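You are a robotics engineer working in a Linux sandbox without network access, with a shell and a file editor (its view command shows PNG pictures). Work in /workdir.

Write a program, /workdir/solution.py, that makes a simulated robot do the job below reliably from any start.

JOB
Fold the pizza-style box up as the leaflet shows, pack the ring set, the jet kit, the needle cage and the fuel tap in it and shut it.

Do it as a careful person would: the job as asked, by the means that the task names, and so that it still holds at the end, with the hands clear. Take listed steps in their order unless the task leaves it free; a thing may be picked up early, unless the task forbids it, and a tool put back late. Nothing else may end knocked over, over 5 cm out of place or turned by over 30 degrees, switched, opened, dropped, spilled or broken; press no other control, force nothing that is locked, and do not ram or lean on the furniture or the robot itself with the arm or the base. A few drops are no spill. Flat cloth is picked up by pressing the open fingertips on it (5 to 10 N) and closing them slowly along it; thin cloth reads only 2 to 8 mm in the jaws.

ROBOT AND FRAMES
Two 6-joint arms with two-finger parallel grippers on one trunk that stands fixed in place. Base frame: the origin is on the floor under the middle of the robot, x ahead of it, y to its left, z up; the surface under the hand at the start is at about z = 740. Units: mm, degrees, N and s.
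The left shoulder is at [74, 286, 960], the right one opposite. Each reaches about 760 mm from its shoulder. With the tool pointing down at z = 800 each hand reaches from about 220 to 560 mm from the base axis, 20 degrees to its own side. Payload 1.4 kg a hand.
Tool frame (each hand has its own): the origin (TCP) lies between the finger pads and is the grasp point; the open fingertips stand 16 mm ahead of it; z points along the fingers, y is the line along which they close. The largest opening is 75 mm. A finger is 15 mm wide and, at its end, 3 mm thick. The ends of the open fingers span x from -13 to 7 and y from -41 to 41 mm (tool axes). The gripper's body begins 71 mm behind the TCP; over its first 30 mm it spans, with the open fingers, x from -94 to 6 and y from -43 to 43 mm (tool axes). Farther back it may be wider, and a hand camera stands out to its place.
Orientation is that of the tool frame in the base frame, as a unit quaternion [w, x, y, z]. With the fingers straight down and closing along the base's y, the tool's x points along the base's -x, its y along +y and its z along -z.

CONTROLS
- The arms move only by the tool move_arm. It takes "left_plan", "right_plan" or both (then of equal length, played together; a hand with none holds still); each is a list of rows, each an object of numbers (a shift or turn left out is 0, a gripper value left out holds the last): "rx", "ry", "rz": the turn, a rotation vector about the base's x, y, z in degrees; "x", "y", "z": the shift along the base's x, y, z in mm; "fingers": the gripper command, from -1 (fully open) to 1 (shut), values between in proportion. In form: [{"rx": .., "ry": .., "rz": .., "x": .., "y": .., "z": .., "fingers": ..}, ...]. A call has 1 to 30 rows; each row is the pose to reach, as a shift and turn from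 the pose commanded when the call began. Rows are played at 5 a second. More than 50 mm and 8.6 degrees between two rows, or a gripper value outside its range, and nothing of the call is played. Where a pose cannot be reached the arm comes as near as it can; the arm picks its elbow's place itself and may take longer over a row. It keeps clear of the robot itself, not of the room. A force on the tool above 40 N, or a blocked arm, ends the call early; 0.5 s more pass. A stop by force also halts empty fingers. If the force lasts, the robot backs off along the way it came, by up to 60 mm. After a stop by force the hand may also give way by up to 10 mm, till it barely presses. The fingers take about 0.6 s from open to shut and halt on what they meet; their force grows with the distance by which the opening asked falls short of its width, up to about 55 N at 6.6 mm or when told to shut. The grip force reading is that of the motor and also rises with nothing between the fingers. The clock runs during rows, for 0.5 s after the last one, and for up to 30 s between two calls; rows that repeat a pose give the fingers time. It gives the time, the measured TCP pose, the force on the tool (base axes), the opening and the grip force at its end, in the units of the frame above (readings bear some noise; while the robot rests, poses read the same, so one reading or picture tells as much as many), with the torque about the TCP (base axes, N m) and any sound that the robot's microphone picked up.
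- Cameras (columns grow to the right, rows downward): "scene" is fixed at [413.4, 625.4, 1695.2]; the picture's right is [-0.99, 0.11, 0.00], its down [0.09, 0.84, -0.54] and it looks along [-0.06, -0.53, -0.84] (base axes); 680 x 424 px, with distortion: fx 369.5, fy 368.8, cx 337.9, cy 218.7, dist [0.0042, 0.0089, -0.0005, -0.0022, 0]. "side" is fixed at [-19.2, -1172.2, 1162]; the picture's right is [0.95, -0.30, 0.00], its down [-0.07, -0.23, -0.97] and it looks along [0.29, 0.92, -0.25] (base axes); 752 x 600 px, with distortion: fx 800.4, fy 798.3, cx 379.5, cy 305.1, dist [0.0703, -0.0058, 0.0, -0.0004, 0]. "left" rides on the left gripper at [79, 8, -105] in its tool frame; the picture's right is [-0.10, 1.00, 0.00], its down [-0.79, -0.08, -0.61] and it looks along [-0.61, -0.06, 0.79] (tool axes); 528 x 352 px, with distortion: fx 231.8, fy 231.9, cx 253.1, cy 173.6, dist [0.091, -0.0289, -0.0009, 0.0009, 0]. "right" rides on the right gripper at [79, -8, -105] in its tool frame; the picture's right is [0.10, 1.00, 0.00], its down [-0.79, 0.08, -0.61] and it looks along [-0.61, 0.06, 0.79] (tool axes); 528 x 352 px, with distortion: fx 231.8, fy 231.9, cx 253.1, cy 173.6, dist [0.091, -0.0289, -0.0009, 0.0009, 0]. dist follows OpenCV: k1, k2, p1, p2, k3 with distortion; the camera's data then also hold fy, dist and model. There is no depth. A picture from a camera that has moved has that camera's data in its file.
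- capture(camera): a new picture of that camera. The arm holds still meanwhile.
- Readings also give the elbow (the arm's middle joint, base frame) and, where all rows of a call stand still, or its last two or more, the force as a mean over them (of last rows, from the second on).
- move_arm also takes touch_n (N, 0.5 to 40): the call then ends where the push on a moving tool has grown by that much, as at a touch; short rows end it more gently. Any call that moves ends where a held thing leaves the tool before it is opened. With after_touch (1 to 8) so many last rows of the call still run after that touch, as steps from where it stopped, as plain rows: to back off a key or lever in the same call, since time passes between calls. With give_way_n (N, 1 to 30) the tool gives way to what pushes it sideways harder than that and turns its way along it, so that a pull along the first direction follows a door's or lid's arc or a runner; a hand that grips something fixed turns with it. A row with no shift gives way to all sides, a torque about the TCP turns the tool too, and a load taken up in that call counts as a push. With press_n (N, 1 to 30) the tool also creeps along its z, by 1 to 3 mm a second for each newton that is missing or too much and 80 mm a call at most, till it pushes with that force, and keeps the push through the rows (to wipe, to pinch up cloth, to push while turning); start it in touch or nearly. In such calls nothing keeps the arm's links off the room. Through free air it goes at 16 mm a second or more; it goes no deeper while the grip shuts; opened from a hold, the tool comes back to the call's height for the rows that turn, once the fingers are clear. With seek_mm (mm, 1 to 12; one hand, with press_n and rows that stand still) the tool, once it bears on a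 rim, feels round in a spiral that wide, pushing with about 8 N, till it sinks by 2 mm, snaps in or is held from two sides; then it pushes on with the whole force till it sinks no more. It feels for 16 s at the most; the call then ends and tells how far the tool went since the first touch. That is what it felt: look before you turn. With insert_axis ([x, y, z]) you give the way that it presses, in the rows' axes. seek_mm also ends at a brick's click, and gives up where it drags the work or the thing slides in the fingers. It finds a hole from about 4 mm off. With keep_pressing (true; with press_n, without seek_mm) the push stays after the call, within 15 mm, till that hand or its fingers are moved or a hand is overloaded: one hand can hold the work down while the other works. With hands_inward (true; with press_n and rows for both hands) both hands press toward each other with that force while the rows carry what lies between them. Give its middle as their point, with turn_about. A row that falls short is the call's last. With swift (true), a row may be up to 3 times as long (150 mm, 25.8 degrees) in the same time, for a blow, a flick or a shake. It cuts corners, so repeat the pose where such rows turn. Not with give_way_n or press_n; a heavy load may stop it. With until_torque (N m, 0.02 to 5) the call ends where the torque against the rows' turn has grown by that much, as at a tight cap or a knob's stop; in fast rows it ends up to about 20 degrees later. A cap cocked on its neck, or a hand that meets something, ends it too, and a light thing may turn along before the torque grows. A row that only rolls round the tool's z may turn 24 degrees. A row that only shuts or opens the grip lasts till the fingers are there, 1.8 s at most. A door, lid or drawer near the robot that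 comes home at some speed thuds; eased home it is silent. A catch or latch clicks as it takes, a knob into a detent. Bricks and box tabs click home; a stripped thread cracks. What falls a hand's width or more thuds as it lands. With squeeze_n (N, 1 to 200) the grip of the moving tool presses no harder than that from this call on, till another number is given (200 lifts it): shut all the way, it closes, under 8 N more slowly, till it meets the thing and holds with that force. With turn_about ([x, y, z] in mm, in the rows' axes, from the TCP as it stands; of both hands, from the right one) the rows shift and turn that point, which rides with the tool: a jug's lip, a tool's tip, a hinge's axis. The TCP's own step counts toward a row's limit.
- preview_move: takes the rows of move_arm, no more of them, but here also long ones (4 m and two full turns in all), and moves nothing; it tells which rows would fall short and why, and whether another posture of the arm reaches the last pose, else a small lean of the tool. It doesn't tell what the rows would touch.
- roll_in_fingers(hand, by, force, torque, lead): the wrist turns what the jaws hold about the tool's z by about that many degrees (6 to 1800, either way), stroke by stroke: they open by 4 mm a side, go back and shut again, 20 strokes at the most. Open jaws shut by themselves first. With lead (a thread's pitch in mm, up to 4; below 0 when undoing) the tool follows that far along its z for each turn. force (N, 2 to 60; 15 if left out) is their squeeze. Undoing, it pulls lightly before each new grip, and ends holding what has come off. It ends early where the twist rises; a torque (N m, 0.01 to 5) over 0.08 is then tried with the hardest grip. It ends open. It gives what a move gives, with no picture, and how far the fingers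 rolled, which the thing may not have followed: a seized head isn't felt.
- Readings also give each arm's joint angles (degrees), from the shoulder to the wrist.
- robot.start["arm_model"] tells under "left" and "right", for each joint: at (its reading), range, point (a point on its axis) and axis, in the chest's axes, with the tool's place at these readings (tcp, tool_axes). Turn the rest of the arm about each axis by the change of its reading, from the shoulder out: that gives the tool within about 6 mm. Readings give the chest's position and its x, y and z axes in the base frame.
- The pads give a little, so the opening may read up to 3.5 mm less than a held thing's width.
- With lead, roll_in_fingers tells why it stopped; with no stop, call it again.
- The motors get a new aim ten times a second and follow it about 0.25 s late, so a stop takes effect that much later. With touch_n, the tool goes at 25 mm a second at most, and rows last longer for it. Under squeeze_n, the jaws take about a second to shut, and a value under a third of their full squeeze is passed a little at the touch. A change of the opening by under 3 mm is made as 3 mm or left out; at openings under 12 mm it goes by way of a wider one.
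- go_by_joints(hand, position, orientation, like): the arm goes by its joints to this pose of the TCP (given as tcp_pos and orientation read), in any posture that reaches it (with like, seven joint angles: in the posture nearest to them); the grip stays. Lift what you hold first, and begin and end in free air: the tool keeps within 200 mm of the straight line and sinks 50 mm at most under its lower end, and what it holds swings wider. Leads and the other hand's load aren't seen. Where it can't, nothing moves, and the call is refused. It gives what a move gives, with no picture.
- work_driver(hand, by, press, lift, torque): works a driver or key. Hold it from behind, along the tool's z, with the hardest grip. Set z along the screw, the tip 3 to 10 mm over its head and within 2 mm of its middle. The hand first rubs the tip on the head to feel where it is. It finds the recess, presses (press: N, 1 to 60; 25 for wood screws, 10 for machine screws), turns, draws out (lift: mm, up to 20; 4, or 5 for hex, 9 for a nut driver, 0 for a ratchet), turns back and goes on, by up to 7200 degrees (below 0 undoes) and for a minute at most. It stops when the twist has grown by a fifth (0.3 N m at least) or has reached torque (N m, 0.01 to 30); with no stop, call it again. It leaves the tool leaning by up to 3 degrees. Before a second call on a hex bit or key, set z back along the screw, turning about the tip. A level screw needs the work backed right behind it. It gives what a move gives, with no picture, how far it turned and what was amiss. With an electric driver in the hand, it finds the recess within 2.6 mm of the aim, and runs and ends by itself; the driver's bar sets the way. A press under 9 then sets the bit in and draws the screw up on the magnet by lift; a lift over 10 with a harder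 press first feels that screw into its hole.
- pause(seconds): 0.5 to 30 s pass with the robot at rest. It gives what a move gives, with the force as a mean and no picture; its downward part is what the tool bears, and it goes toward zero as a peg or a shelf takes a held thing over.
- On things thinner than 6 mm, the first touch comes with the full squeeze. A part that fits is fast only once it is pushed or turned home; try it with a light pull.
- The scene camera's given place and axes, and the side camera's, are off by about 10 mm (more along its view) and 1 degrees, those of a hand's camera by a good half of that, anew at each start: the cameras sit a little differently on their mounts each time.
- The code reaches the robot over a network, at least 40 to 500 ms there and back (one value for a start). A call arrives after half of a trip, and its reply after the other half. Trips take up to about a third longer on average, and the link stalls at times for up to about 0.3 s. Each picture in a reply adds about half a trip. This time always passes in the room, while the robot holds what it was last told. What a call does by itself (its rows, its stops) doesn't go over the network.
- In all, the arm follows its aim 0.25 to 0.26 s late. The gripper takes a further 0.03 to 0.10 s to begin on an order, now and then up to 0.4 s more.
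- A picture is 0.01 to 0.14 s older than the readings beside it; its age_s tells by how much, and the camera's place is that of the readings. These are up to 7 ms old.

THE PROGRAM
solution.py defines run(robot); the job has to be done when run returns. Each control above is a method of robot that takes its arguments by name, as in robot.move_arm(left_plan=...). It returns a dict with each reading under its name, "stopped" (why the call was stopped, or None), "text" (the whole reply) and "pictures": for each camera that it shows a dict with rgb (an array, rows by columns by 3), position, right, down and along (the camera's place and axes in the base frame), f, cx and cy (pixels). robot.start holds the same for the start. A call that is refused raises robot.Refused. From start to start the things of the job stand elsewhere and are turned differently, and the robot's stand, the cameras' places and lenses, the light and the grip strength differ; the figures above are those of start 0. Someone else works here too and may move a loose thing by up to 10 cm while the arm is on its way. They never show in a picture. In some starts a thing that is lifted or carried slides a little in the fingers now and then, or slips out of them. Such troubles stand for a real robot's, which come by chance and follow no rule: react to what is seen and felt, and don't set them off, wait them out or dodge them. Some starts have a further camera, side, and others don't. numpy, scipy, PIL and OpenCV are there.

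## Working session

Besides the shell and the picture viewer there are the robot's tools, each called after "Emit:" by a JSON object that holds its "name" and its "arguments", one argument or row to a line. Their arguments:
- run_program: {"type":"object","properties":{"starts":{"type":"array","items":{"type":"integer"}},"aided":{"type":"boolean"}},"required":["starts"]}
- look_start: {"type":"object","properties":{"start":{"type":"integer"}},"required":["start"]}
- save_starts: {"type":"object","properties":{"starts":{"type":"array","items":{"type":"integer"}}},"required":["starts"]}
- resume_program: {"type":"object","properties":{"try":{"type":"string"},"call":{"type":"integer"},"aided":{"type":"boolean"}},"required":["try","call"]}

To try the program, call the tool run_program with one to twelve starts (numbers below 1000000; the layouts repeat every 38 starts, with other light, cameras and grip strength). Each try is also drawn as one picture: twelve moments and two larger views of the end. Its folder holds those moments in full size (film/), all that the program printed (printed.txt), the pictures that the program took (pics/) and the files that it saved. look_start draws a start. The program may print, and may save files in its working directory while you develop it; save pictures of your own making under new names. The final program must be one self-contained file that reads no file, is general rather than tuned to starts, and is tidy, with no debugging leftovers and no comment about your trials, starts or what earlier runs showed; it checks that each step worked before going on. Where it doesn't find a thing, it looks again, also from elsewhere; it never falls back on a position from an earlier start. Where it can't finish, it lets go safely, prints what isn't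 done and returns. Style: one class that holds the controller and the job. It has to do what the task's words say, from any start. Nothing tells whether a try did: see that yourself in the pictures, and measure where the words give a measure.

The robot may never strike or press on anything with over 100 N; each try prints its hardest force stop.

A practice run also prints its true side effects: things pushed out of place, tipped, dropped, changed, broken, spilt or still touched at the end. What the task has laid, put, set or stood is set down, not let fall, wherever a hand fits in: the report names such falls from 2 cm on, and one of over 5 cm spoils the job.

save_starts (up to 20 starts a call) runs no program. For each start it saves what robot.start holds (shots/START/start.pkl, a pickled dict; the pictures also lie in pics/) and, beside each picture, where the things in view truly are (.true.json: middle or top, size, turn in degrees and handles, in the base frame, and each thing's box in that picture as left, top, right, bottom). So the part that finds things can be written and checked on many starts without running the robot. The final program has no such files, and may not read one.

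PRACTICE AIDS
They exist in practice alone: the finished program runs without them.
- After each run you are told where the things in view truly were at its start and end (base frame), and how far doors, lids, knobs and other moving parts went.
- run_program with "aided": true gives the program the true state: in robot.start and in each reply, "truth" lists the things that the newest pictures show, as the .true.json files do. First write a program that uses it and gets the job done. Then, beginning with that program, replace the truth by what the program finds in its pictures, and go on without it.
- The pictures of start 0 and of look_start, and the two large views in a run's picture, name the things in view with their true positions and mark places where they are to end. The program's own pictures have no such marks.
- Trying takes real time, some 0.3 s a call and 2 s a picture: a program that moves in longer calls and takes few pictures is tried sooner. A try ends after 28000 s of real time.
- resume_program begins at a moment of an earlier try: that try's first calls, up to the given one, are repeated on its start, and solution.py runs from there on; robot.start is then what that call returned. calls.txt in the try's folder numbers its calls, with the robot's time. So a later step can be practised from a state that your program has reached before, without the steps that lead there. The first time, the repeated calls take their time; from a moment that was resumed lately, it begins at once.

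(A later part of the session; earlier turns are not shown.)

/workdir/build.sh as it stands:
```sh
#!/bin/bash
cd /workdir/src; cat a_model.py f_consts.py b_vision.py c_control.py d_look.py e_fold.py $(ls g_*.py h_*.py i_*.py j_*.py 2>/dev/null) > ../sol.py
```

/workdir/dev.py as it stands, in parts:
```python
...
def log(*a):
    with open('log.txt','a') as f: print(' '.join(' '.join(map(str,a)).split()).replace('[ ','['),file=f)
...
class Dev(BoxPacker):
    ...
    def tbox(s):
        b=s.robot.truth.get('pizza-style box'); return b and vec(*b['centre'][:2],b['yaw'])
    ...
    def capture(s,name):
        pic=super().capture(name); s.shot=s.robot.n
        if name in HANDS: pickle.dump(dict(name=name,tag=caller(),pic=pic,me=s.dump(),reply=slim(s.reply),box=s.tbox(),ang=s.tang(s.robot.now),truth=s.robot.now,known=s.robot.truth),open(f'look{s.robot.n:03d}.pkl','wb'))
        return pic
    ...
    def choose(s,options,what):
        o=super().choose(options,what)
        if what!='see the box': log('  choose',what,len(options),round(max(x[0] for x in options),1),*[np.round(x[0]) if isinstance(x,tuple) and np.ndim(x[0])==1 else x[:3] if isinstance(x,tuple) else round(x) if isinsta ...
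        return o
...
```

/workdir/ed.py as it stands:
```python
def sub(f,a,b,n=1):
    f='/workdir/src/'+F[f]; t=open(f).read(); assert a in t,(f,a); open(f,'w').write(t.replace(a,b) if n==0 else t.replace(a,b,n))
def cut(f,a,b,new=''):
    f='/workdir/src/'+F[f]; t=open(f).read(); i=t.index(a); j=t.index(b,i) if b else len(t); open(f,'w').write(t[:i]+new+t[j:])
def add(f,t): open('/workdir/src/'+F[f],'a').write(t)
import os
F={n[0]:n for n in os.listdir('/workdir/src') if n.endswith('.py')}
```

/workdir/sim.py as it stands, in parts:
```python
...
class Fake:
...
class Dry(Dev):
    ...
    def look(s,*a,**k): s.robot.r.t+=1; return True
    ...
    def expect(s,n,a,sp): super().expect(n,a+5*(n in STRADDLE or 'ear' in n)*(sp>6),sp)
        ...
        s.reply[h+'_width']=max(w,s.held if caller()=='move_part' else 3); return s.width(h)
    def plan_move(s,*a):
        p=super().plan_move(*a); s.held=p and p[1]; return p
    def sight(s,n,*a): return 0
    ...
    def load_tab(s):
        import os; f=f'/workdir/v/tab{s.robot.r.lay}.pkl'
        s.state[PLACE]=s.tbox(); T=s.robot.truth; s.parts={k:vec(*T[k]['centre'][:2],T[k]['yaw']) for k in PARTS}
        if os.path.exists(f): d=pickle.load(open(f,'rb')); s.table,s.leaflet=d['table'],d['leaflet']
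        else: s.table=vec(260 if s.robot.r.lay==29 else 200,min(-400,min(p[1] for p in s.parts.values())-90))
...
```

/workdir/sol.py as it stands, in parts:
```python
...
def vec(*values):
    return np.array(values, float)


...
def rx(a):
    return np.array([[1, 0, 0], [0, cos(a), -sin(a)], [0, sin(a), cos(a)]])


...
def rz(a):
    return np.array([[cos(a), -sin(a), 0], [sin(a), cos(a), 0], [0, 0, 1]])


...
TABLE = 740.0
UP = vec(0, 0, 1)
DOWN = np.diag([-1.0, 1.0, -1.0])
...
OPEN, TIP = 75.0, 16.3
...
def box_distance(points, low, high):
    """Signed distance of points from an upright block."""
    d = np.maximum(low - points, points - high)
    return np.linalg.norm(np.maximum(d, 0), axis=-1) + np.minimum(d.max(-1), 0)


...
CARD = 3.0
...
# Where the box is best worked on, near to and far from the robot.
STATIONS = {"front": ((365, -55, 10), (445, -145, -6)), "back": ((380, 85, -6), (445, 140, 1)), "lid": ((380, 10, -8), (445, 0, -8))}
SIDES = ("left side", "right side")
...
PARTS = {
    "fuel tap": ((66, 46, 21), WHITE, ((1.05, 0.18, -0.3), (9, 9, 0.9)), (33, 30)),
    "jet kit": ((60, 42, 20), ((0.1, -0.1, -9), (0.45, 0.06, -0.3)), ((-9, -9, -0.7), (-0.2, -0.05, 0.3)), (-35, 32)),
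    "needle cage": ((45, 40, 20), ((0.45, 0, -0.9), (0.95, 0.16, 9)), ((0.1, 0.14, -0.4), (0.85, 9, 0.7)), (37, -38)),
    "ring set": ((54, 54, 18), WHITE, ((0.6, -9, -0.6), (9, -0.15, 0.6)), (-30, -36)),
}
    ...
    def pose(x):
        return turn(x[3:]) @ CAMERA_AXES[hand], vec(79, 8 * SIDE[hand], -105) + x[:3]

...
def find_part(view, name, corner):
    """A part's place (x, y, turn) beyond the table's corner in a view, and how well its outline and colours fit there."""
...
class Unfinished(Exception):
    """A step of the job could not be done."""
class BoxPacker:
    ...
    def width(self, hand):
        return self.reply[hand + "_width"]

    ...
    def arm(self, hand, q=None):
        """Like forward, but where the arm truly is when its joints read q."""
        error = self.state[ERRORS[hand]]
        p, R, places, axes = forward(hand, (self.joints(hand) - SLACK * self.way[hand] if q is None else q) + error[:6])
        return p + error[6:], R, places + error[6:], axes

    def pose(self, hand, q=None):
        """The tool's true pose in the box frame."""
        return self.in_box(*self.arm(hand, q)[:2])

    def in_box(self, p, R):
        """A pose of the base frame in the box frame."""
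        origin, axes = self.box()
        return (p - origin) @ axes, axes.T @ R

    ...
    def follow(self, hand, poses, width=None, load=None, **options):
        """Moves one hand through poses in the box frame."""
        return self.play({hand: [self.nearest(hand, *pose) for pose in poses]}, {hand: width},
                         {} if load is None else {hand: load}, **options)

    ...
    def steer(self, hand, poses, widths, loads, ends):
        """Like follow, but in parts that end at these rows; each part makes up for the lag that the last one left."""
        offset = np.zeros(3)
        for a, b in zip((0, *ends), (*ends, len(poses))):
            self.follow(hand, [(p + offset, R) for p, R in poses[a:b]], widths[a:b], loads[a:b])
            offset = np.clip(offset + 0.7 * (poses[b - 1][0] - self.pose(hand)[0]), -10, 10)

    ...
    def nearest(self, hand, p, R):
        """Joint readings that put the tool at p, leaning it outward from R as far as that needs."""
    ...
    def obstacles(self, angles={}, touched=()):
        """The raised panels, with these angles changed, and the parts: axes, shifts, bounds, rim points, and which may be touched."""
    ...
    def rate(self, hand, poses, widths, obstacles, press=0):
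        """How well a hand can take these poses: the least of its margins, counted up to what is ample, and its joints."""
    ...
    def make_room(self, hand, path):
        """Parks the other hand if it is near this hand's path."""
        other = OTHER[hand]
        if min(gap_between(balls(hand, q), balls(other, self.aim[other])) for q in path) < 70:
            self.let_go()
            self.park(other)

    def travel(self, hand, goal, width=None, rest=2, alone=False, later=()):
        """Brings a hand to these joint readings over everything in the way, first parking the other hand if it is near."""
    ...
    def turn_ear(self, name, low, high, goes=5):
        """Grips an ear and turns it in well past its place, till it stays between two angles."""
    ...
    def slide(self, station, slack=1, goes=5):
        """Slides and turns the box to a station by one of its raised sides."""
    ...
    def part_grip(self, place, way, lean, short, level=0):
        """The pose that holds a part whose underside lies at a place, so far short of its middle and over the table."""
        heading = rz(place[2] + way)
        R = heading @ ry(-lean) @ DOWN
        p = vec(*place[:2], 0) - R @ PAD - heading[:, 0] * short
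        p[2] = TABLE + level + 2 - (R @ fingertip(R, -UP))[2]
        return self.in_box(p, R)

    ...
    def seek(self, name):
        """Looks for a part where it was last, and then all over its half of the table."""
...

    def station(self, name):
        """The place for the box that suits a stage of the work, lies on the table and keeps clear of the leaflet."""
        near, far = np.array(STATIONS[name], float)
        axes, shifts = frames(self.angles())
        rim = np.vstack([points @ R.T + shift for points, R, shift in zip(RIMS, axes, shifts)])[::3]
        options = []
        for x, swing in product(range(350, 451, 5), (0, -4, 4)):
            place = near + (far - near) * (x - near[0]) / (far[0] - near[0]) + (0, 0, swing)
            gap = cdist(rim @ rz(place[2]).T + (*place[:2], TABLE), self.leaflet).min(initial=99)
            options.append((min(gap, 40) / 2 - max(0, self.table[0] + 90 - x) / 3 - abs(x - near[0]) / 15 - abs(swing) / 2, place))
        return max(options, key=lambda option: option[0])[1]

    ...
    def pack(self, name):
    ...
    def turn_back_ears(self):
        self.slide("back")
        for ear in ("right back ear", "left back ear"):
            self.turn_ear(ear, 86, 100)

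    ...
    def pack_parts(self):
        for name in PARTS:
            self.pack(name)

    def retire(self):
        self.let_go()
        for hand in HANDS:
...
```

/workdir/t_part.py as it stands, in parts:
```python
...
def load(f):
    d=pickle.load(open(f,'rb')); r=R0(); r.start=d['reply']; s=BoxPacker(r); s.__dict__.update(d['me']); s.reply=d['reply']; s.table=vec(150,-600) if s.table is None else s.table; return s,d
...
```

```bash
cd /workdir; sed -n 5,32p runs/066_start3/log.txt | cut -c1-220; cat runs/066_start3/printed.txt | head; grep -c . runs/066_start3/calls.txt; grep -l -E "ring|jet|need|fuel" runs/*/log.txt | wc -l; grep -E " (travel|approach) .*\|.*(ring|jet |need|fuel)\[" runs/06[0-6]*/log.txt | grep -v -E "^runs/066_start(7|11|12|20)" | cut -c1-220 | head
```

```text
choose jet kit 32 17.1 (180, 10, 0) 42 [-221. -463. 19.]
7 14s travel r:[-49 -329 77] e[1 -2 0] a[0 0 0] F[1 1 3] w75/0 D11 |
sight jet kit (np.float64(0.8641351945345257), (array([441. , -276.8, 100. ]), 0))
choose jet kit 4 0.9 0
9 16s move_part r:[-44 -332 50] e[2 -1 1] a[0 0 0] F[1 1 2] w75/0 D12 |
10 18s move_part r:[-44 -332 20] e[3 0 1] a[0 0 0] F[0 1 3] w75/0 D13 |
12 24s carry r:[-128 -393 50] e[0 1 0] a[0 0 0] F[0 0 0] w2/0 D0 | jet [407 -322 750 -68 0] ['stopped in row 9 (right hand): the held thing left the tool; the commanded pose is now the measured one']
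14 27s move_part r:[-126 -394 107] e[3 -1 2] a[0 0 0] F[1 1 -3] w75/0 D13 |
15 29s travel r:[-166 -380 150] e[-2 2 0] a[0 1 0] F[4 -4 1] w75/0 D6 |
sight jet kit (np.float64(0.8000094386530162), (array([407.2, -324.4, 111.5]), 0))
choose jet kit 2 0.8 0
choose jet kit 34 17.5 (180, 10, 0) 42 [-221. -463. 19.]
17 33s travel r:[-94 -367 75] e[-1 0 -3] a[0 0 0] F[1 -2 3] w75/0 D7 |
sight jet kit (np.float64(0.8694871794871796), (array([404.3, -325.4, 111.5]), 0))
choose jet kit 4 0.9 0
19 36s move_part r:[-99 -365 47] e[-2 2 -2] a[0 0 0] F[1 1 3] w75/0 D6 |
20 38s move_part r:[-96 -369 19] e[-1 -1 -2] a[0 0 0] F[2 0 3] w75/0 D8 |
22 44s carry r:[-222 -461 50] e[-1 1 -1] a[0 0 0] F[4 -3 -3] w41/25 D7 | jet [316 -444 780 -31 1]
23 45s set_down r:[-222 -462 44] e[-1 1 -2] a[0 0 0] F[1 0 3] w41/24 D5 | jet [317 -444 774 -30 1]
24 46s set_down r:[-222 -462 19] e[-1 1 1] a[0 0 0] F[0 1 5] w41/25 D8 | jet [317 -444 751 -31 1]
26 49s set_down r:[-220 -461 95] e[1 1 1] a[0 -1 0] F[0 1 -3] w52/0 D11 |
choose needle cage 33 16.3 (180, 10, 0) 40 [-147. -425. 19.]
27 52s travel r:[-123 -268 76] e[-1 -1 -1] a[0 0 0] F[0 -1 3] w74/0 D6 |
sight needle cage (np.float64(0.9795983783098949), (array([356.2, -241.9, 121.5]), 0))
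choose needle cage 5 1.0 0
29 55s move_part r:[-118 -273 47] e[-1 0 -2] a[0 0 0] F[0 1 4] w74/0 D6 |
30 57s move_part r:[-117 -273 19] e[0 0 -1] a[0 0 0] F[-1 -1 3] w74/0 D7 |
32 63s carry r:[-146 -424 50] e[0 1 -2] a[0 0 0] F[-4 4 1] w40/22 D9 | need[377 -389 780 -16 1]
269
30
runs/063_start12/log.txt:17 36s travel r:[-18 -362 72] e[-1 0 -1] a[0 0 0] F[2 -1 3] w75/0 D4 | ring[251 -179 749 -72 0]
runs/063_start15/log.txt:27 48s travel r:[-257 -215 66] e[0 1 -1] a[0 0 0] F[0 1 4] w74/0 D8 | need[451 -216 750 43 0]
runs/063_start15/log.txt:29 51s travel r:[-273 -304 65] e[-1 -2 -1] a[0 0 0] F[0 0 4] w74/0 D7 | need[453 -225 750 43 0]
runs/063_start3/log.txt:7 14s travel r:[-48 -321 73] e[1 -3 0] a[0 0 0] F[1 0 3] w75/0 D11 | jet [405 -322 750 -85 0]
runs/063_start3/log.txt:9 17s travel r:[-88 -320 150] e[0 1 0] a[0 0 0] F[7 -2 0] w75/0 D8 | jet [399 -330 750 -85 0]
runs/063_start8/log.txt:7 12s travel r:[-60 -364 72] e[1 0 -1] a[0 0 0] F[1 2 3] w75/0 D7 | jet [320 -327 750 125 0]
runs/065_start0/log.txt:27 47s travel r:[58 -355 71] e[0 3 -3] a[0 0 0] F[-1 0 2] w74/0 D12 | fuel[575 -179 750 97 0]
runs/066_start8/log.txt:7 12s travel r:[-55 -371 77] e[2 0 0] a[0 -1 0] F[1 1 4] w75/0 D8 | jet [282 -314 750 112 0]
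runs/066_start9/log.txt:28 52s travel r:[-74 -259 93] e[-2 1 -2] a[0 0 0] F[5 3 -2] w75/0 D10 | jet [302 -62 750 110 0]
```

```bash
cd /workdir; cat > e1.py <<'EOF'
from ed import *
cut('i','    def plan_move(','    def station(','''    def packed(self, name):
        """Whether a part was last seen within the box's walls."""
        return name in self.parts and abs(self.in_box(vec(*self.parts[name][:2], TABLE), DOWN)[0]).max() < 72

    def plan_move(self, name, targets, level):
        """How to grip a part, its width there, the opening for it, and the pose and the place, of these (cost, place) targets, where to set it down."""
        (length, width, _), obstacles, options, floor = PARTS[name][0], [self.obstacles({}, [name])], [], CARD * self.packed(name)
        for way, lean, short in product(range(0, 360, 90), (*range(-30, 41, 10), 45), (0, 13)):
            size = length if way % 180 else width
            if level and size > width + 5 or short and lean < 40:
                continue
            for opening, skew in product((OPEN, size + 14)[:1 + (size < 58)], (0, -12, 12, -24, 24)[:1 if size > 62 else 5]):
                p, R = self.part_grip(self.parts[name], way + skew, lean, short, floor)
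                score, path = self.rate("right", [(p + UP * z, R) for z in (0, 25, 60)], opening, obstacles)
                if score > 0:
                    score = min(score, 8) - (OPEN - opening) / 2
                    break
            else:
                continue
            for cost, place in targets:
                ends = []
                for swing in (0, 180) if level else (-way,):
                    p, R = self.part_grip(place, way + swing - (way % 180 if level else 0), lean, short, level)
                    room, end = self.rate("right", [(p, R), (p + UP * (66 if level else 30), R)], size + 10, obstacles)
                    if room > 0:
                        total = score + min(room, 6) - cost - abs(lean - 10) / 10 - abs(skew) / 5 - (size - width) / 3 - short / 4
                        plan = (way + skew, lean, short), size, opening, (p, R), place + (0, 0, swing * (not level))
                        ends.append((total - abs(end[0] - path[0]).max() / 60, plan))
                options += ends
                if ends:
                    break
        return self.choose(options, name) if options else None

    def move_part(self, name, targets, level=0, goes=6):
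        """Takes a part to the first of some places that can be reached; False if none can."""
        for _ in range(goes):
            if name not in self.parts:
                self.seek(name)
            plan, before, floor = self.plan_move(name, targets(), level), self.parts[name], CARD * self.packed(name)
            if plan is None:
                return False
            grip, size, opening, end, place = plan
            (p, R), hover = self.part_grip(before, *grip), 52 + max(grip[1], 0) * 0.6 + 6 * floor
            self.travel("right", self.nearest("right", p + UP * hover, R), OPEN)
            high = self.sight(name, range(-18, 7, 6))
            if high is None:
                self.seek(name)
                continue
            period = 90 if PARTS[name][0][0] == PARTS[name][0][1] else 180
            change = self.parts[name] - before
            change[2] = (change[2] + period / 2) % period - period / 2
            if np.linalg.norm(change / (25, 25, 15)) > 1:
                continue
            p, R = self.part_grip(before + change, *grip, floor - 0.7 * high)
            heights = np.array((42, 30, 22, 15, 9, 4, 0)) + np.r_[6 * floor, 8 * floor, 4 * floor, np.zeros(4)]
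            self.steer("right", [(p + UP * z, R) for z in heights], [opening] * 7, [np.zeros(6)] * 7, (2,))
            if -6 < self.grip("right", 0, 25) - size < 6:
                try:
                    arrived = self.carry(end, level or floor)
                except Unfinished:
                    self.travel("right", self.nearest("right", p + UP * 30, R))
                    self.set_down((p, R), size)
                    raise
                if arrived:
                    self.set_down(end, size)
                    self.parts[name] = place
                    return True
            (p, R), _ = self.pose("right"), self.grip("right", opening)
            self.follow("right", [(p + UP * z, R) for z in (15, 35, 55)], free=True)
            self.parts[name] = vec(*self.arm("right")[0][:2], before[2])
            self.seek(name)
        raise Unfinished(f"pick up the {name}")

    def carry(self, end, boxed):
        """Carries what the right hand holds to over a pose, low but clear of the box's walls; False if it slips out."""
        (p, R), width, goal = self.pose("right", self.aim["right"]), self.width("right"), self.nearest("right", *end)
        n = 3 + int(max(np.linalg.norm(end[0] - p) / 30, abs(goal - self.aim["right"]).max() / 7))
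        poses = [(p + UP * 15, R)]
        for at, q in zip(np.linspace(p, end[0], n), np.linspace(self.aim["right"], goal, n)):
            high = np.interp(box_distance(at[:2], -90, 90), (60, 110), (66, 32)) if boxed else 32
            poses.append((at + UP * high, self.pose("right", q)[1]))
        poses.append((end[0] + UP * (42 if boxed else 32), end[1]))
        self.make_room("right", [self.nearest("right", *pose) for pose in poses])
        there = self.follow("right", poses, rest=2, free=True)
        for _ in range(3):
            if abs(self.width("right") - width) > 5:
                return False
            if there and (abs(end[0][:2]).max() > 90 or self.look("right")):
                break
            there = self.travel("right", self.nearest("right", *poses[-1]))
        return abs(self.width("right") - width) < 5

    def set_down(self, end, size):
        (p, R), high = end, self.pose("right")[0][2] - end[0][2]
        heights = [high, *np.arange(high - 4, 14, -12), 11, 6, 1, -2]
        self.steer("right", [(p + UP * z, R) for z in heights], [0] * len(heights), [np.zeros(6)] * len(heights), (2,))
        self.grip("right", min(size + 10, OPEN))
        p, R = self.pose("right")
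        self.follow("right", [(p + UP * z, R) for z in (8, 25, 50, 75)], free=True)

''')
sub('j','''            self.pack(name)
''','''            self.pack(name)
            self.trial_sight(name)
        self.trial_over()
''')
EOF
python3 e1.py; cat >> dev.py <<'EOF'
    def trial_sight(s,*names):
        view=s.view('right',s.capture('right'))
        for name in names:
            place,score=find_part((*view[:-1],view[-1]-UP*1),name,s.table); t=s.robot.truth[name]
            log('   INBOX',name,round(float(score),2),None if place is None else s.in_box(vec(*place[:2],TABLE),DOWN)[0][:2].round(),'true',((vec(*t['centre'][:2])-s.tbox()[:2])@rz(s.tbox()[2])[:2,:2]).round(),t['centre'][2],t['tilt'])
    def trial_over(s):
        s.travel('right',s.nearest('right',vec(-25,-15,130),rx(10)@DOWN),OPEN); s.trial_sight(*PARTS)
EOF
./build.sh; grep -n "class\|def " sim.py | head -30; OMP_NUM_THREADS=1 timeout 500 python3 sim.py 0 15 2>&1 | tail -8 | cut -c1-300
```

```text
4:class Fake:
5:    class Refused(Exception): pass
6:    def __init__(s,n):
8:class Dry(Dev):
10:    def play(s,paths,widths={},loads={},rest=1,**k):
20:    def look(s,*a,**k): s.robot.r.t+=1; return True
21:    def gauge(s,*a): pass
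22:    def fold_flat(s,name,goal,*a):
27:    def expect(s,n,a,sp): super().expect(n,a+5*(n in STRADDLE or 'ear' in n)*(sp>6),sp)
28:    def grip(s,h,w,*a):
30:    def plan_move(s,*a):
32:    def sight(s,n,*a): return 0
33:    def survey(s):
35:    def load_tab(s):
40:    def snap(s,*a): pass
41:    def mark(s,n): log('MARK',n,s.state[PLACE],round(s.robot.r.t))
42:def one(n):
0 19s MARK lift_lid [380. 10. -8.] 528 ['~~~~~~~~~^^^^^^^^^ File "/workdir/dev.py", line 53, in capture pic=super().capture(name); s.shot=s.robot.n File "/workdir/sol.py", line 756, in capture return self.robot.capture(camera=camera)["pictures"][camera] ~~~~~~~~~~~~~~~~~~^^^^^^^^^^^^^^^ File "/workd
15 12s MARK fold_front [420. -116.9 -1. ] 288 ['END FAIL reach the left back ear'] !!=[]
```

```bash
cd /workdir; sed -i 's/^    def snap(s,\*a): pass/    def snap(s,*a): pass\n    trial_sight=trial_over=snap/' sim.py; cat sim.py | sed -n 8,60p | cut -c1-260
```

```text
class Dry(Dev):
    aid=False; held=3
    def play(s,paths,widths={},loads={},rest=1,**k):
        tag=caller(); s.reply=dict(s.reply); s.robot.r.t+=.8+.2*(rest+max(map(len,paths.values()))); s.reply['t']=s.robot.r.t; s.locked=s.locked or tag=='seat_front'
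        for h,P in paths.items():
            jump=abs(np.diff([s.aim[h],*P],axis=0)).max()
            p,R=forward(h,P[-1])[:2]; s.aim[h]=P[-1]; s.reply[h+'_tcp_pos']=p; s.reply[h+'_orientation']=np.roll(Rotation.from_matrix(R).as_quat(),1)
            if widths.get(h) is not None and tag!='set_down': s.reply[h+'_width']=min(75,np.ravel(widths[h])[-1])
            if h in loads: s.load[h]=np.atleast_2d(loads[h])[-1]
            m=min((np.minimum(q-LIMITS[:,0],LIMITS[:,1]-q)).min() for q in P); g=min(gap_between(balls(h,q),balls(OTHER[h],s.aim[OTHER[h]])) for q in P); O=s.obstacles(); clr=min(s.clearance(h,q,s.width(h),O) for q in P[:-2] or P)
            log(f'{s.robot.r.t:.0f}',tag,h,len(P),s.pose(h)[0].round(),P[-1].round(),'room',round(m),'gap',round(g),'clr',round(clr),'jump',round(jump),'!!'*bool(m<0 or g<15 or jump>30 or tag=='travel' and clr<0))
        return True
    def look(s,*a,**k): s.robot.r.t+=1; return True
    def gauge(s,*a): pass
    def fold_flat(s,name,goal,*a):
        if name=="wall top": s.state[ANGLE[name]]=12
        try: super().fold_flat(name,goal,*a)
        except Unfinished as e:
            if 'reach' in str(e): raise
    def expect(s,n,a,sp): super().expect(n,a+5*(n in STRADDLE or 'ear' in n)*(sp>6),sp)
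    def grip(s,h,w,*a):
        s.reply[h+'_width']=max(w,s.held if caller()=='move_part' else 3); return s.width(h)
    def plan_move(s,*a):
        p=super().plan_move(*a); s.held=p and p[1]; return p
    def sight(s,n,*a): return 0
    def survey(s):
        s.spread(STANCES[1]); s.load_tab()
    def load_tab(s):
        import os; f=f'/workdir/v/tab{s.robot.r.lay}.pkl'
        s.state[PLACE]=s.tbox(); T=s.robot.truth; s.parts={k:vec(*T[k]['centre'][:2],T[k]['yaw']) for k in PARTS}
        if os.path.exists(f): d=pickle.load(open(f,'rb')); s.table,s.leaflet=d['table'],d['leaflet']
        else: s.table=vec(260 if s.robot.r.lay==29 else 200,min(-400,min(p[1] for p in s.parts.values())-90))
    def snap(s,*a): pass
    trial_sight=trial_over=snap
    def mark(s,n): log('MARK',n,s.state[PLACE],round(s.robot.r.t))
def one(n):
    import os; os.makedirs(f'/tmp/d{n}',exist_ok=True); os.chdir(f'/tmp/d{n}'); open('log.txt','w'); t=time.time(); s=Dry(Fake(n)); s.job()
    L=open('log.txt').read().split('\n'); M=[l for l in L if l.startswith('MARK')]
    return f"{n} {time.time()-t:.0f}s {M[-1] if M else ''} {[l[-400:] for l in L if l.startswith('END')]} !!={[' '.join(l.split()[1:3])+' '+l[l.index('room'):-3] for l in L if l.endswith('!!')][:4]}"
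if __name__=='__main__':
    import sys; from multiprocessing import Pool
    with Pool(2) as p:
        for r in p.imap(one,list(map(int,sys.argv[1:]))): print(r,flush=True)
```

```bash
cd /workdir; tail -12 /tmp/d15/log.txt | cut -c1-200; python3 - <<'EOF'
import pickle,glob,numpy as np
for f in sorted(glob.glob('/workdir/v/tab*.pkl'),key=lambda f:int(f[14:-4])):
    d=pickle.load(open(f,'rb')); print(f[14:-4],d['table'],round(d['leaflet'][:,0].min(initial=999)),end='; ')
EOF
```

```text
301 slide left 3 [-87. 49. 110.] [33. 17. 115. 47. 91. -59.] room 41 gap 404 clr 13 jump 4
choose reach the right back ear 2 18.2 (-1, 12, np.float64(176.0)) 49 left side
305 travel left 13 [-128. 277. 190.] [-23. -6. 120. 51. 84. -22.] room 37 gap 425 clr 48 jump 4
309 travel right 12 [-87. -58. 91.] [50. 32. 99. 23. 73. -35.] room 39 gap 220 clr 54 jump 6
311 take_wall right 4 [-87. -58. 56.] [50. 36. 102. 17. 73. -35.] room 68 gap 227 clr 15 jump 4
313 hold_wall right 3 [-87. -58. 56.] [50. 36. 102. 17. 73. -35.] room 71 gap 227 clr -1 jump 0
317 travel left 14 [87. 126. 84.] [17. 53. 67. 64. 102. -75.] room 24 gap 104 clr 27 jump 4
320 turn_ear left 4 [87. 126. 50.] [17. 56. 69. 58. 102. -75.] room 26 gap 104 clr 15 jump 2
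326 turn_ear left 24 [86. 50. 50.] [7. 52. 76. 51. 78. 91.] room 8 gap 48 clr -5 jump 8
329 turn_ear left 10 [50. 84. 51.] [11. 68. 46. 78. 87. 15.] room 10 gap 47 clr -5 jump 8
331 turn_ear left 6 [50. 84. 106.] [11. 59. 49. 79. 87. 15.] room 4 gap 68 clr 4 jump 8
END FAIL reach the left back ear
0 [ 205. -545.] 615; 1 [ 280. -515.] 685; 2 [ 285. -495.] 665; 4 [ 185. -495.] 595; 7 [ 200. -550.] 565; 8 [ 195. -455.] 585; 10 [ 185. -390.] 440; 12 [ 190. -500.] 575; 15 [ 330. -445.] 790; 18 [ 200. -500.] 560; 24 [ 195. -455.] 560; 30 [ 195. -345.] 660; 
```

```bash
cd /workdir; cat > t_ear.py <<'EOF'
from sim import *
import os; os.chdir('/tmp')
class Stop(Exception): pass
class E(Dry):
    def choose(s,o,what):
        s.res=round(max(x[0] for x in o)) if o else None; raise Stop
    def team(s,hand,strokes,*a):
        s.ns=len(strokes); return super().team(hand,strokes,*a)
def ev(a):
    s=E(Fake(15)); s.load_tab(); s.parts={}; s.locked=True; s.state[PLACE]=a; out=''
    for n,v in zip(FRONT+SIDES,(90,90,90,90,90,89,89)): s.expect(n,v,1)
    for ear in ('right back ear','left back ear'):
        try: s.turn_ear(ear,86,100)
        except Stop: out+=f'{s.ns}:{s.res} '
        s.expect(ear,88,1)
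    return out
if __name__=='__main__':
    from multiprocessing import Pool
    with Pool(2) as p:
        for x in (400,420,440):
            for y in (40,80,120,160):
                print(x,y,' | '.join(f'{w}: '+r for w,r in zip((-16,-8,0,8),p.map(ev,[(x,y,w) for w in (-16,-8,0,8)]))),flush=True)
EOF
OMP_NUM_THREADS=1 timeout 550 python3 t_ear.py
```

```text
400 40 -16: 6:None 10:26  | -8: 6:None 10:25  | 0: 8:18 6:None  | 8: 7:26 4:8 
400 80 -16: 6:None 10:26  | -8: 8:16 10:26  | 0: 8:25 8:24  | 8: 8:26 6:16 
400 120 -16: 8:15 10:27  | -8: 8:23 10:26  | 0: 8:26 10:24  | 8: 8:26 8:None 
400 160 -16: 8:21 10:27  | -8: 8:26 10:24  | 0: 8:26 10:None  | 8: 8:26 10:None 
420 40 -16: 6:None 10:26  | -8: 6:None 10:25  | 0: 6:13 8:22  | 8: 8:26 4:7 
420 80 -16: 6:None 10:26  | -8: 6:None 10:26  | 0: 6:None 10:25  | 8: 8:23 6:18 
420 120 -16: 6:None 10:27  | -8: 6:None 10:26  | 0: 8:20 10:None  | 8: 8:26 8:None 
420 160 -16: 6:None 10:26  | -8: 8:15 10:None  | 0: 8:23 10:None  | 8: 8:26 10:None 
440 40 -16: 0:None 8:26  | -8: 3:None 8:25  | 0: 5:13 6:22  | 8: 6:27 3:5 
440 80 -16: 4:None 8:26  | -8: 6:None 10:26  | 0: 6:None 10:None  | 8: 6:None 6:None 
440 120 -16: 6:None 10:27  | -8: 6:None 10:None  | 0: 6:None 10:None  | 8: 8:17 8:None 
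440 160 -16: 6:None 10:None  | -8: 6:None 10:None  | 0: 6:None 10:None  | 8: 8:20 10:None 
```

```bash
cd /workdir; cat > e1.py <<'EOF'
from ed import *
sub('f','''STATIONS = {"front": ((365, -55, 10), (445, -145, -6)), "back": ((380, 85, -6), (445, 140, 1)), "lid": ((380, 10, -8), (445, 0, -8))}''',
'''STATIONS = {"front": ((365, -55, 10), (445, -145, -6)), "back": ((380, 85, -6), (445, 140, 1)), "lid": ((380, 10, -8), (445, 0, -8)),
            "right back ear": ((380, 85, -4), (445, 45, 12)), "left back ear": ((380, 85, -6), (445, 60, -14))}''')
sub('j','''        self.slide("back")
        for ear in ("right back ear", "left back ear"):
''','''        for ear, slack in (("right back ear", 1), ("left back ear", 1.5)):
            self.slide(ear, slack)
''')
EOF
python3 e1.py; ./build.sh; OMP_NUM_THREADS=1 timeout 550 python3 sim.py 15 1 2 0 10 30 2>&1 | cut -c1-250
```

```text
15 22s MARK retire [420. 3.8 -8. ] 688 ['END ok'] !!=[]
1 22s MARK retire [380. 10. -8.] 625 ['END ok'] !!=[]
2 24s MARK retire [380. 10. -8.] 639 ['END ok'] !!=[]
0 23s MARK retire [380. 10. -8.] 643 ['END ok'] !!=[]
10 22s MARK retire [380. 10. -8.] 640 ['END ok'] !!=[]
30 23s MARK retire [380. 10. -8.] 680 ['END ok'] !!=[]
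```

Emit:
{"name": "run_program", "arguments": {
  "starts": [41,44,47,86,106,91,77,78,76,80,43,51],
  "aided": true
}}

```text
start 41: the program ran to its end; ended at 842 s after 400 calls; force stops 0; side effects: none; picture: runs/077_start41/film.png
truly, at the start (base frame, mm): pizza-style box middle [387.0, 59.0, 741.0], turned 18.0 degrees; ring set middle [549.0, -201.0, 749.0], turned 53.0 degrees; pizza-style box inside top [386.0, 60.0, 743.0], turned 18.0 degrees; jet kit middle [442.0, -275.0, 750.0], turned -79.0 degrees; needle cage middle [357.0, -241.0, 750.0], turned -58.0 degrees; fuel tap middle [695.0, -167.0, 750.0], turned 169.0 degrees; pizza-style box left side middle [281.0, 24.0, 741.0], turned to 0.0 degrees (shut 90.0, open 0.0); pizza-style box left back ear middle [245.0, 135.0, 741.0], turned to 0.0 degrees (shut 90.0, open 0.0); pizza-style box left front ear middle [317.0, -87.0, 741.0], turned to -0.0 degrees (shut 90.0, open 0.0); pizza-style box back wall middle [351.0, 169.0, 741.0], turned to -0.0 degrees (shut 90.0, open 0.0); pizza-style box front wall middle [423.0, -52.0, 741.0], turned to -0.0 degrees (shut 90.0, open 0.0); pizza-style box inner wall middle [440.0, -104.0, 741.0], turned to -0.0 degrees (shut 90.0, open 0.0); pizza-style box wall top middle [431.0, -78.0, 741.0], turned to -0.0 degrees (shut 90.0, open 0.0); pizza-style box left lid wing middle [219.0, 247.0, 741.0], turned to 0.0 degrees (shut 90.0, open 0.0); pizza-style box right side middle [492.0, 93.0, 741.0], turned to -0.0 degrees (shut 90.0, open 0.0); pizza-style box lid middle [316.0, 275.0, 741.0], turned to -0.0 degrees (shut 90.0, open 0.0)
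truly, at the end (base frame, mm): pizza-style box middle [383.0, 9.0, 741.0], turned -9.0 degrees; ring set middle [349.0, -27.0, 752.0], turned -10.0 degrees; pizza-style box inside top [384.0, 11.0, 743.0], turned -9.0 degrees; jet kit middle [354.0, 45.0, 753.0], turned 82.0 degrees; needle cage middle [416.0, -33.0, 753.0], turned 82.0 degrees; fuel tap middle [421.0, 35.0, 753.0], turned -99.0 degrees; pizza-style box left back ear middle [338.0, 106.0, 766.0], turned to 89.4 degrees (shut 90.0, open 0.0); pizza-style box wall top middle [370.0, -78.0, 791.0], turned to 86.2 degrees (shut 90.0, open 0.0); pizza-style box back wall middle [397.0, 101.0, 766.0], turned to 87.3 degrees (shut 90.0, open 0.0); pizza-style box front wall middle [370.0, -81.0, 766.0], turned to 89.4 degrees (shut 90.0, open 0.0); pizza-style box left front ear middle [313.0, -69.0, 766.0], turned to 89.6 degrees (shut 90.0, open 0.0); pizza-style box lid flap middle [371.0, -70.0, 776.0], turned to 88.5 degrees (shut 90.0, open 0.0); pizza-style box inner wall middle [371.0, -74.0, 767.0], turned to 92.9 degrees (shut 90.0, open 0.0); pizza-style box right front ear middle [427.0, -87.0, 766.0], turned to 89.6 degrees (shut 90.0, open 0.0); pizza-style box right back ear middle [455.0, 88.0, 766.0], turned to 89.4 degrees (shut 90.0, open 0.0); pizza-style box left lid wing middle [303.0, 25.0, 774.0], turned to 89.4 degrees (shut 90.0, open 0.0)
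truly, parts that move: pizza-style box left side turns from 90 (shut) to 0 (open) degrees: 0 at the start, 0 to 135.8 on the way, 89.6 at the end; pizza-style box left back ear turns from 90 (shut) to 0 (open) degrees: 0 at the start, -2.6 to 165.4 on the way, 89.4 at the end; pizza-style box left front ear turns from 90 (shut) to 0 (open) degrees: -0 at the start, -2.6 to 142.1 on the way, 89.6 at the end; pizza-style box back wall turns from 90 (shut) to 0 (open) degrees: -0 at the start, -1.5 to 90.5 on the way, 87.3 at the end; pizza-style box front wall turns from 90 (shut) to 0 (open) degrees: -0 at the start, -0.2 to 90.7 on the way, 89.4 at the end; pizza-style box inner wall turns from 90 (shut) to 0 (open) degrees: -0 at the start, -0.4 to 127.5 on the way, 92.9 at the end; pizza-style box wall top turns from 90 (shut) to 0 (open) degrees: -0 at the start, -0.1 to 86.9 on the way, 86.2 at the end; pizza-style box left lid wing turns from 90 (shut) to 0 (open) degrees: 0 at the start, 0 to 165.8 on the way, 89.4 at the end

start 44: the program ran to its end; ended at 937 s after 425 calls; force stops 0; side effects: none; picture: runs/077_start44/film.png
truly, at the start (base frame, mm): pizza-style box middle [468.0, 191.0, 741.0], turned 4.0 degrees; ring set middle [291.0, -304.0, 749.0], turned 137.0 degrees; pizza-style box inside top [468.0, 192.0, 743.0], turned 4.0 degrees; jet kit middle [260.0, 30.0, 750.0], turned -25.0 degrees; needle cage middle [309.0, -208.0, 750.0], turned 161.0 degrees; fuel tap middle [322.0, -103.0, 750.0], turned 87.0 degrees; pizza-style box left front ear middle [366.0, 65.0, 741.0], turned to -0.0 degrees (shut 90.0, open 0.0); pizza-style box left side middle [357.0, 182.0, 741.0], turned to 0.0 degrees (shut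 90.0, open 0.0); pizza-style box front wall middle [476.0, 75.0, 741.0], turned to -0.0 degrees (shut 90.0, open 0.0); pizza-style box wall top middle [478.0, 47.0, 741.0], turned to -0.0 degrees (shut 90.0, open 0.0); pizza-style box inner wall middle [481.0, 20.0, 741.0], turned to 0.0 degrees (shut 90.0, open 0.0); pizza-style box left back ear middle [348.0, 298.0, 741.0], turned to 0.0 degrees (shut 90.0, open 0.0); pizza-style box back wall middle [459.0, 307.0, 741.0], turned to -0.0 degrees (shut 90.0, open 0.0); pizza-style box right front ear middle [587.0, 82.0, 741.0], turned to -0.0 degrees (shut 90.0, open 0.0); pizza-style box right side middle [579.0, 199.0, 741.0], turned to 0.0 degrees (shut 90.0, open 0.0); pizza-style box left lid wing middle [350.0, 413.0, 741.0], turned to 0.0 degrees (shut 90.0, open 0.0)
truly, at the end (base frame, mm): pizza-style box middle [368.0, 8.0, 741.0], turned -5.0 degrees; ring set middle [336.0, -24.0, 752.0], turned 176.0 degrees; pizza-style box inside top [368.0, 10.0, 743.0], turned -5.0 degrees; jet kit middle [340.0, 38.0, 753.0], turned 85.0 degrees; needle cage middle [403.0, -32.0, 753.0], turned -97.0 degrees; fuel tap middle [403.0, 33.0, 753.0], turned 85.0 degrees; pizza-style box left back ear middle [317.0, 101.0, 766.0], turned to 89.4 degrees (shut 90.0, open 0.0); pizza-style box back wall middle [377.0, 100.0, 766.0], turned to 87.2 degrees (shut 90.0, open 0.0); pizza-style box wall top middle [360.0, -80.0, 791.0], turned to 89.0 degrees (shut 90.0, open 0.0); pizza-style box front wall middle [360.0, -83.0, 766.0], turned to 89.4 degrees (shut 90.0, open 0.0); pizza-style box left front ear middle [303.0, -75.0, 766.0], turned to 89.6 degrees (shut 90.0, open 0.0); pizza-style box lid flap middle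 [361.0, -72.0, 776.0], turned to 88.5 degrees (shut 90.0, open 0.0); pizza-style box inner wall middle [361.0, -76.0, 766.0], turned to 90.1 degrees (shut 90.0, open 0.0); pizza-style box right front ear middle [418.0, -85.0, 766.0], turned to 89.6 degrees (shut 90.0, open 0.0); pizza-style box right back ear middle [435.0, 91.0, 766.0], turned to 89.4 degrees (shut 90.0, open 0.0); pizza-style box left lid wing middle [286.0, 19.0, 774.0], turned to 87.8 degrees (shut 90.0, open 0.0)
truly, parts that move: pizza-style box left front ear turns from 90 (shut) to 0 (open) degrees: -0 at the start, -4.2 to 142.5 on the way, 89.6 at the end; pizza-style box left side turns from 90 (shut) to 0 (open) degrees: 0 at the start, 0 to 136.7 on the way, 89.6 at the end; pizza-style box front wall turns from 90 (shut) to 0 (open) degrees: -0 at the start, -0.2 to 91.4 on the way, 89.4 at the end; pizza-style box wall top turns from 90 (shut) to 0 (open) degrees: -0 at the start, -0.1 to 90.8 on the way, 89 at the end; pizza-style box inner wall turns from 90 (shut) to 0 (open) degrees: 0 at the start, 0 to 127.5 on the way, 90.1 at the end; pizza-style box left back ear turns from 90 (shut) to 0 (open) degrees: 0 at the start, -4.2 to 164.8 on the way, 89.4 at the end; pizza-style box back wall turns from 90 (shut) to 0 (open) degrees: -0 at the start, -2 to 90.5 on the way, 87.2 at the end; pizza-style box right front ear turns from 90 (shut) to 0 (open) degrees: -0 at the start, -12.8 to 142.1 on the way, 89.6 at the end

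start 47: the program ran to its end; ended at 810 s after 365 calls; force stops 1, the hardest at 40 N; side effects: none; picture: runs/077_start47/film.png
truly, at the start (base frame, mm): pizza-style box middle [423.0, 249.0, 741.0], turned -7.0 degrees; ring set middle [669.0, -13.0, 749.0], turned -102.0 degrees; pizza-style box inside top [424.0, 251.0, 743.0], turned -7.0 degrees; jet kit middle [315.0, 2.0, 750.0], turned 118.0 degrees; needle cage middle [575.0, -56.0, 750.0], turned -133.0 degrees; fuel tap middle [427.0, -9.0, 750.0], turned -110.0 degrees; pizza-style box left side middle [313.0, 263.0, 741.0], turned to 0.0 degrees (shut 90.0, open 0.0); pizza-style box front wall middle [409.0, 134.0, 741.0], turned to -0.0 degrees (shut 90.0, open 0.0); pizza-style box left front ear middle [299.0, 146.0, 741.0], turned to -0.0 degrees (shut 90.0, open 0.0); pizza-style box wall top middle [406.0, 106.0, 741.0], turned to -0.0 degrees (shut 90.0, open 0.0); pizza-style box inner wall middle [402.0, 79.0, 741.0], turned to 0.0 degrees (shut 90.0, open 0.0); pizza-style box right side middle [534.0, 236.0, 741.0], turned to 0.0 degrees (shut 90.0, open 0.0); pizza-style box back wall middle [438.0, 365.0, 741.0], turned to -0.0 degrees (shut 90.0, open 0.0); pizza-style box left back ear middle [328.0, 378.0, 741.0], turned to 0.0 degrees (shut 90.0, open 0.0); pizza-style box right front ear middle [519.0, 119.0, 741.0], turned to -0.0 degrees (shut 90.0, open 0.0); pizza-style box right back ear middle [548.0, 350.0, 741.0], turned to 0.0 degrees (shut 90.0, open 0.0)
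truly, at the end (base frame, mm): pizza-style box middle [369.0, 18.0, 741.0], turned -6.0 degrees; ring set middle [669.0, -13.0, 749.0], turned -102.0 degrees; pizza-style box inside top [370.0, 20.0, 743.0], turned -6.0 degrees; jet kit middle [652.0, -299.0, 750.0], turned 4.0 degrees; needle cage middle [583.0, -273.0, 750.0], turned -176.0 degrees; fuel tap middle [408.0, 44.0, 753.0], turned -96.0 degrees; pizza-style box lid flap middle [400.0, 292.0, 882.0], turned to 65.3 degrees (shut 90.0, open 0.0); pizza-style box left side middle [283.0, 28.0, 766.0], turned to 89.1 degrees (shut 90.0, open 0.0); pizza-style box wall top middle [359.0, -69.0, 791.0], turned to 88.0 degrees (shut 90.0, open 0.0); pizza-style box left back ear middle [320.0, 113.0, 766.0], turned to 90.2 degrees (shut 90.0, open 0.0); pizza-style box right back ear middle [438.0, 100.0, 766.0], turned to 89.2 degrees (shut 90.0, open 0.0); pizza-style box right side middle [456.0, 9.0, 766.0], turned to 89.2 degrees (shut 90.0, open 0.0); pizza-style box inner wall middle [360.0, -66.0, 767.0], turned to 91.1 degrees (shut 90.0, open 0.0); pizza-style box lid middle [393.0, 223.0, 815.0], turned to 1.4 degrees (shut 90.0, open 0.0); pizza-style box back wall middle [382.0, 130.0, 754.0], turned to 31.7 degrees (shut 90.0, open 0.0); pizza-style box front wall middle [359.0, -73.0, 766.0], turned to 89.4 degrees (shut 90.0, open 0.0)
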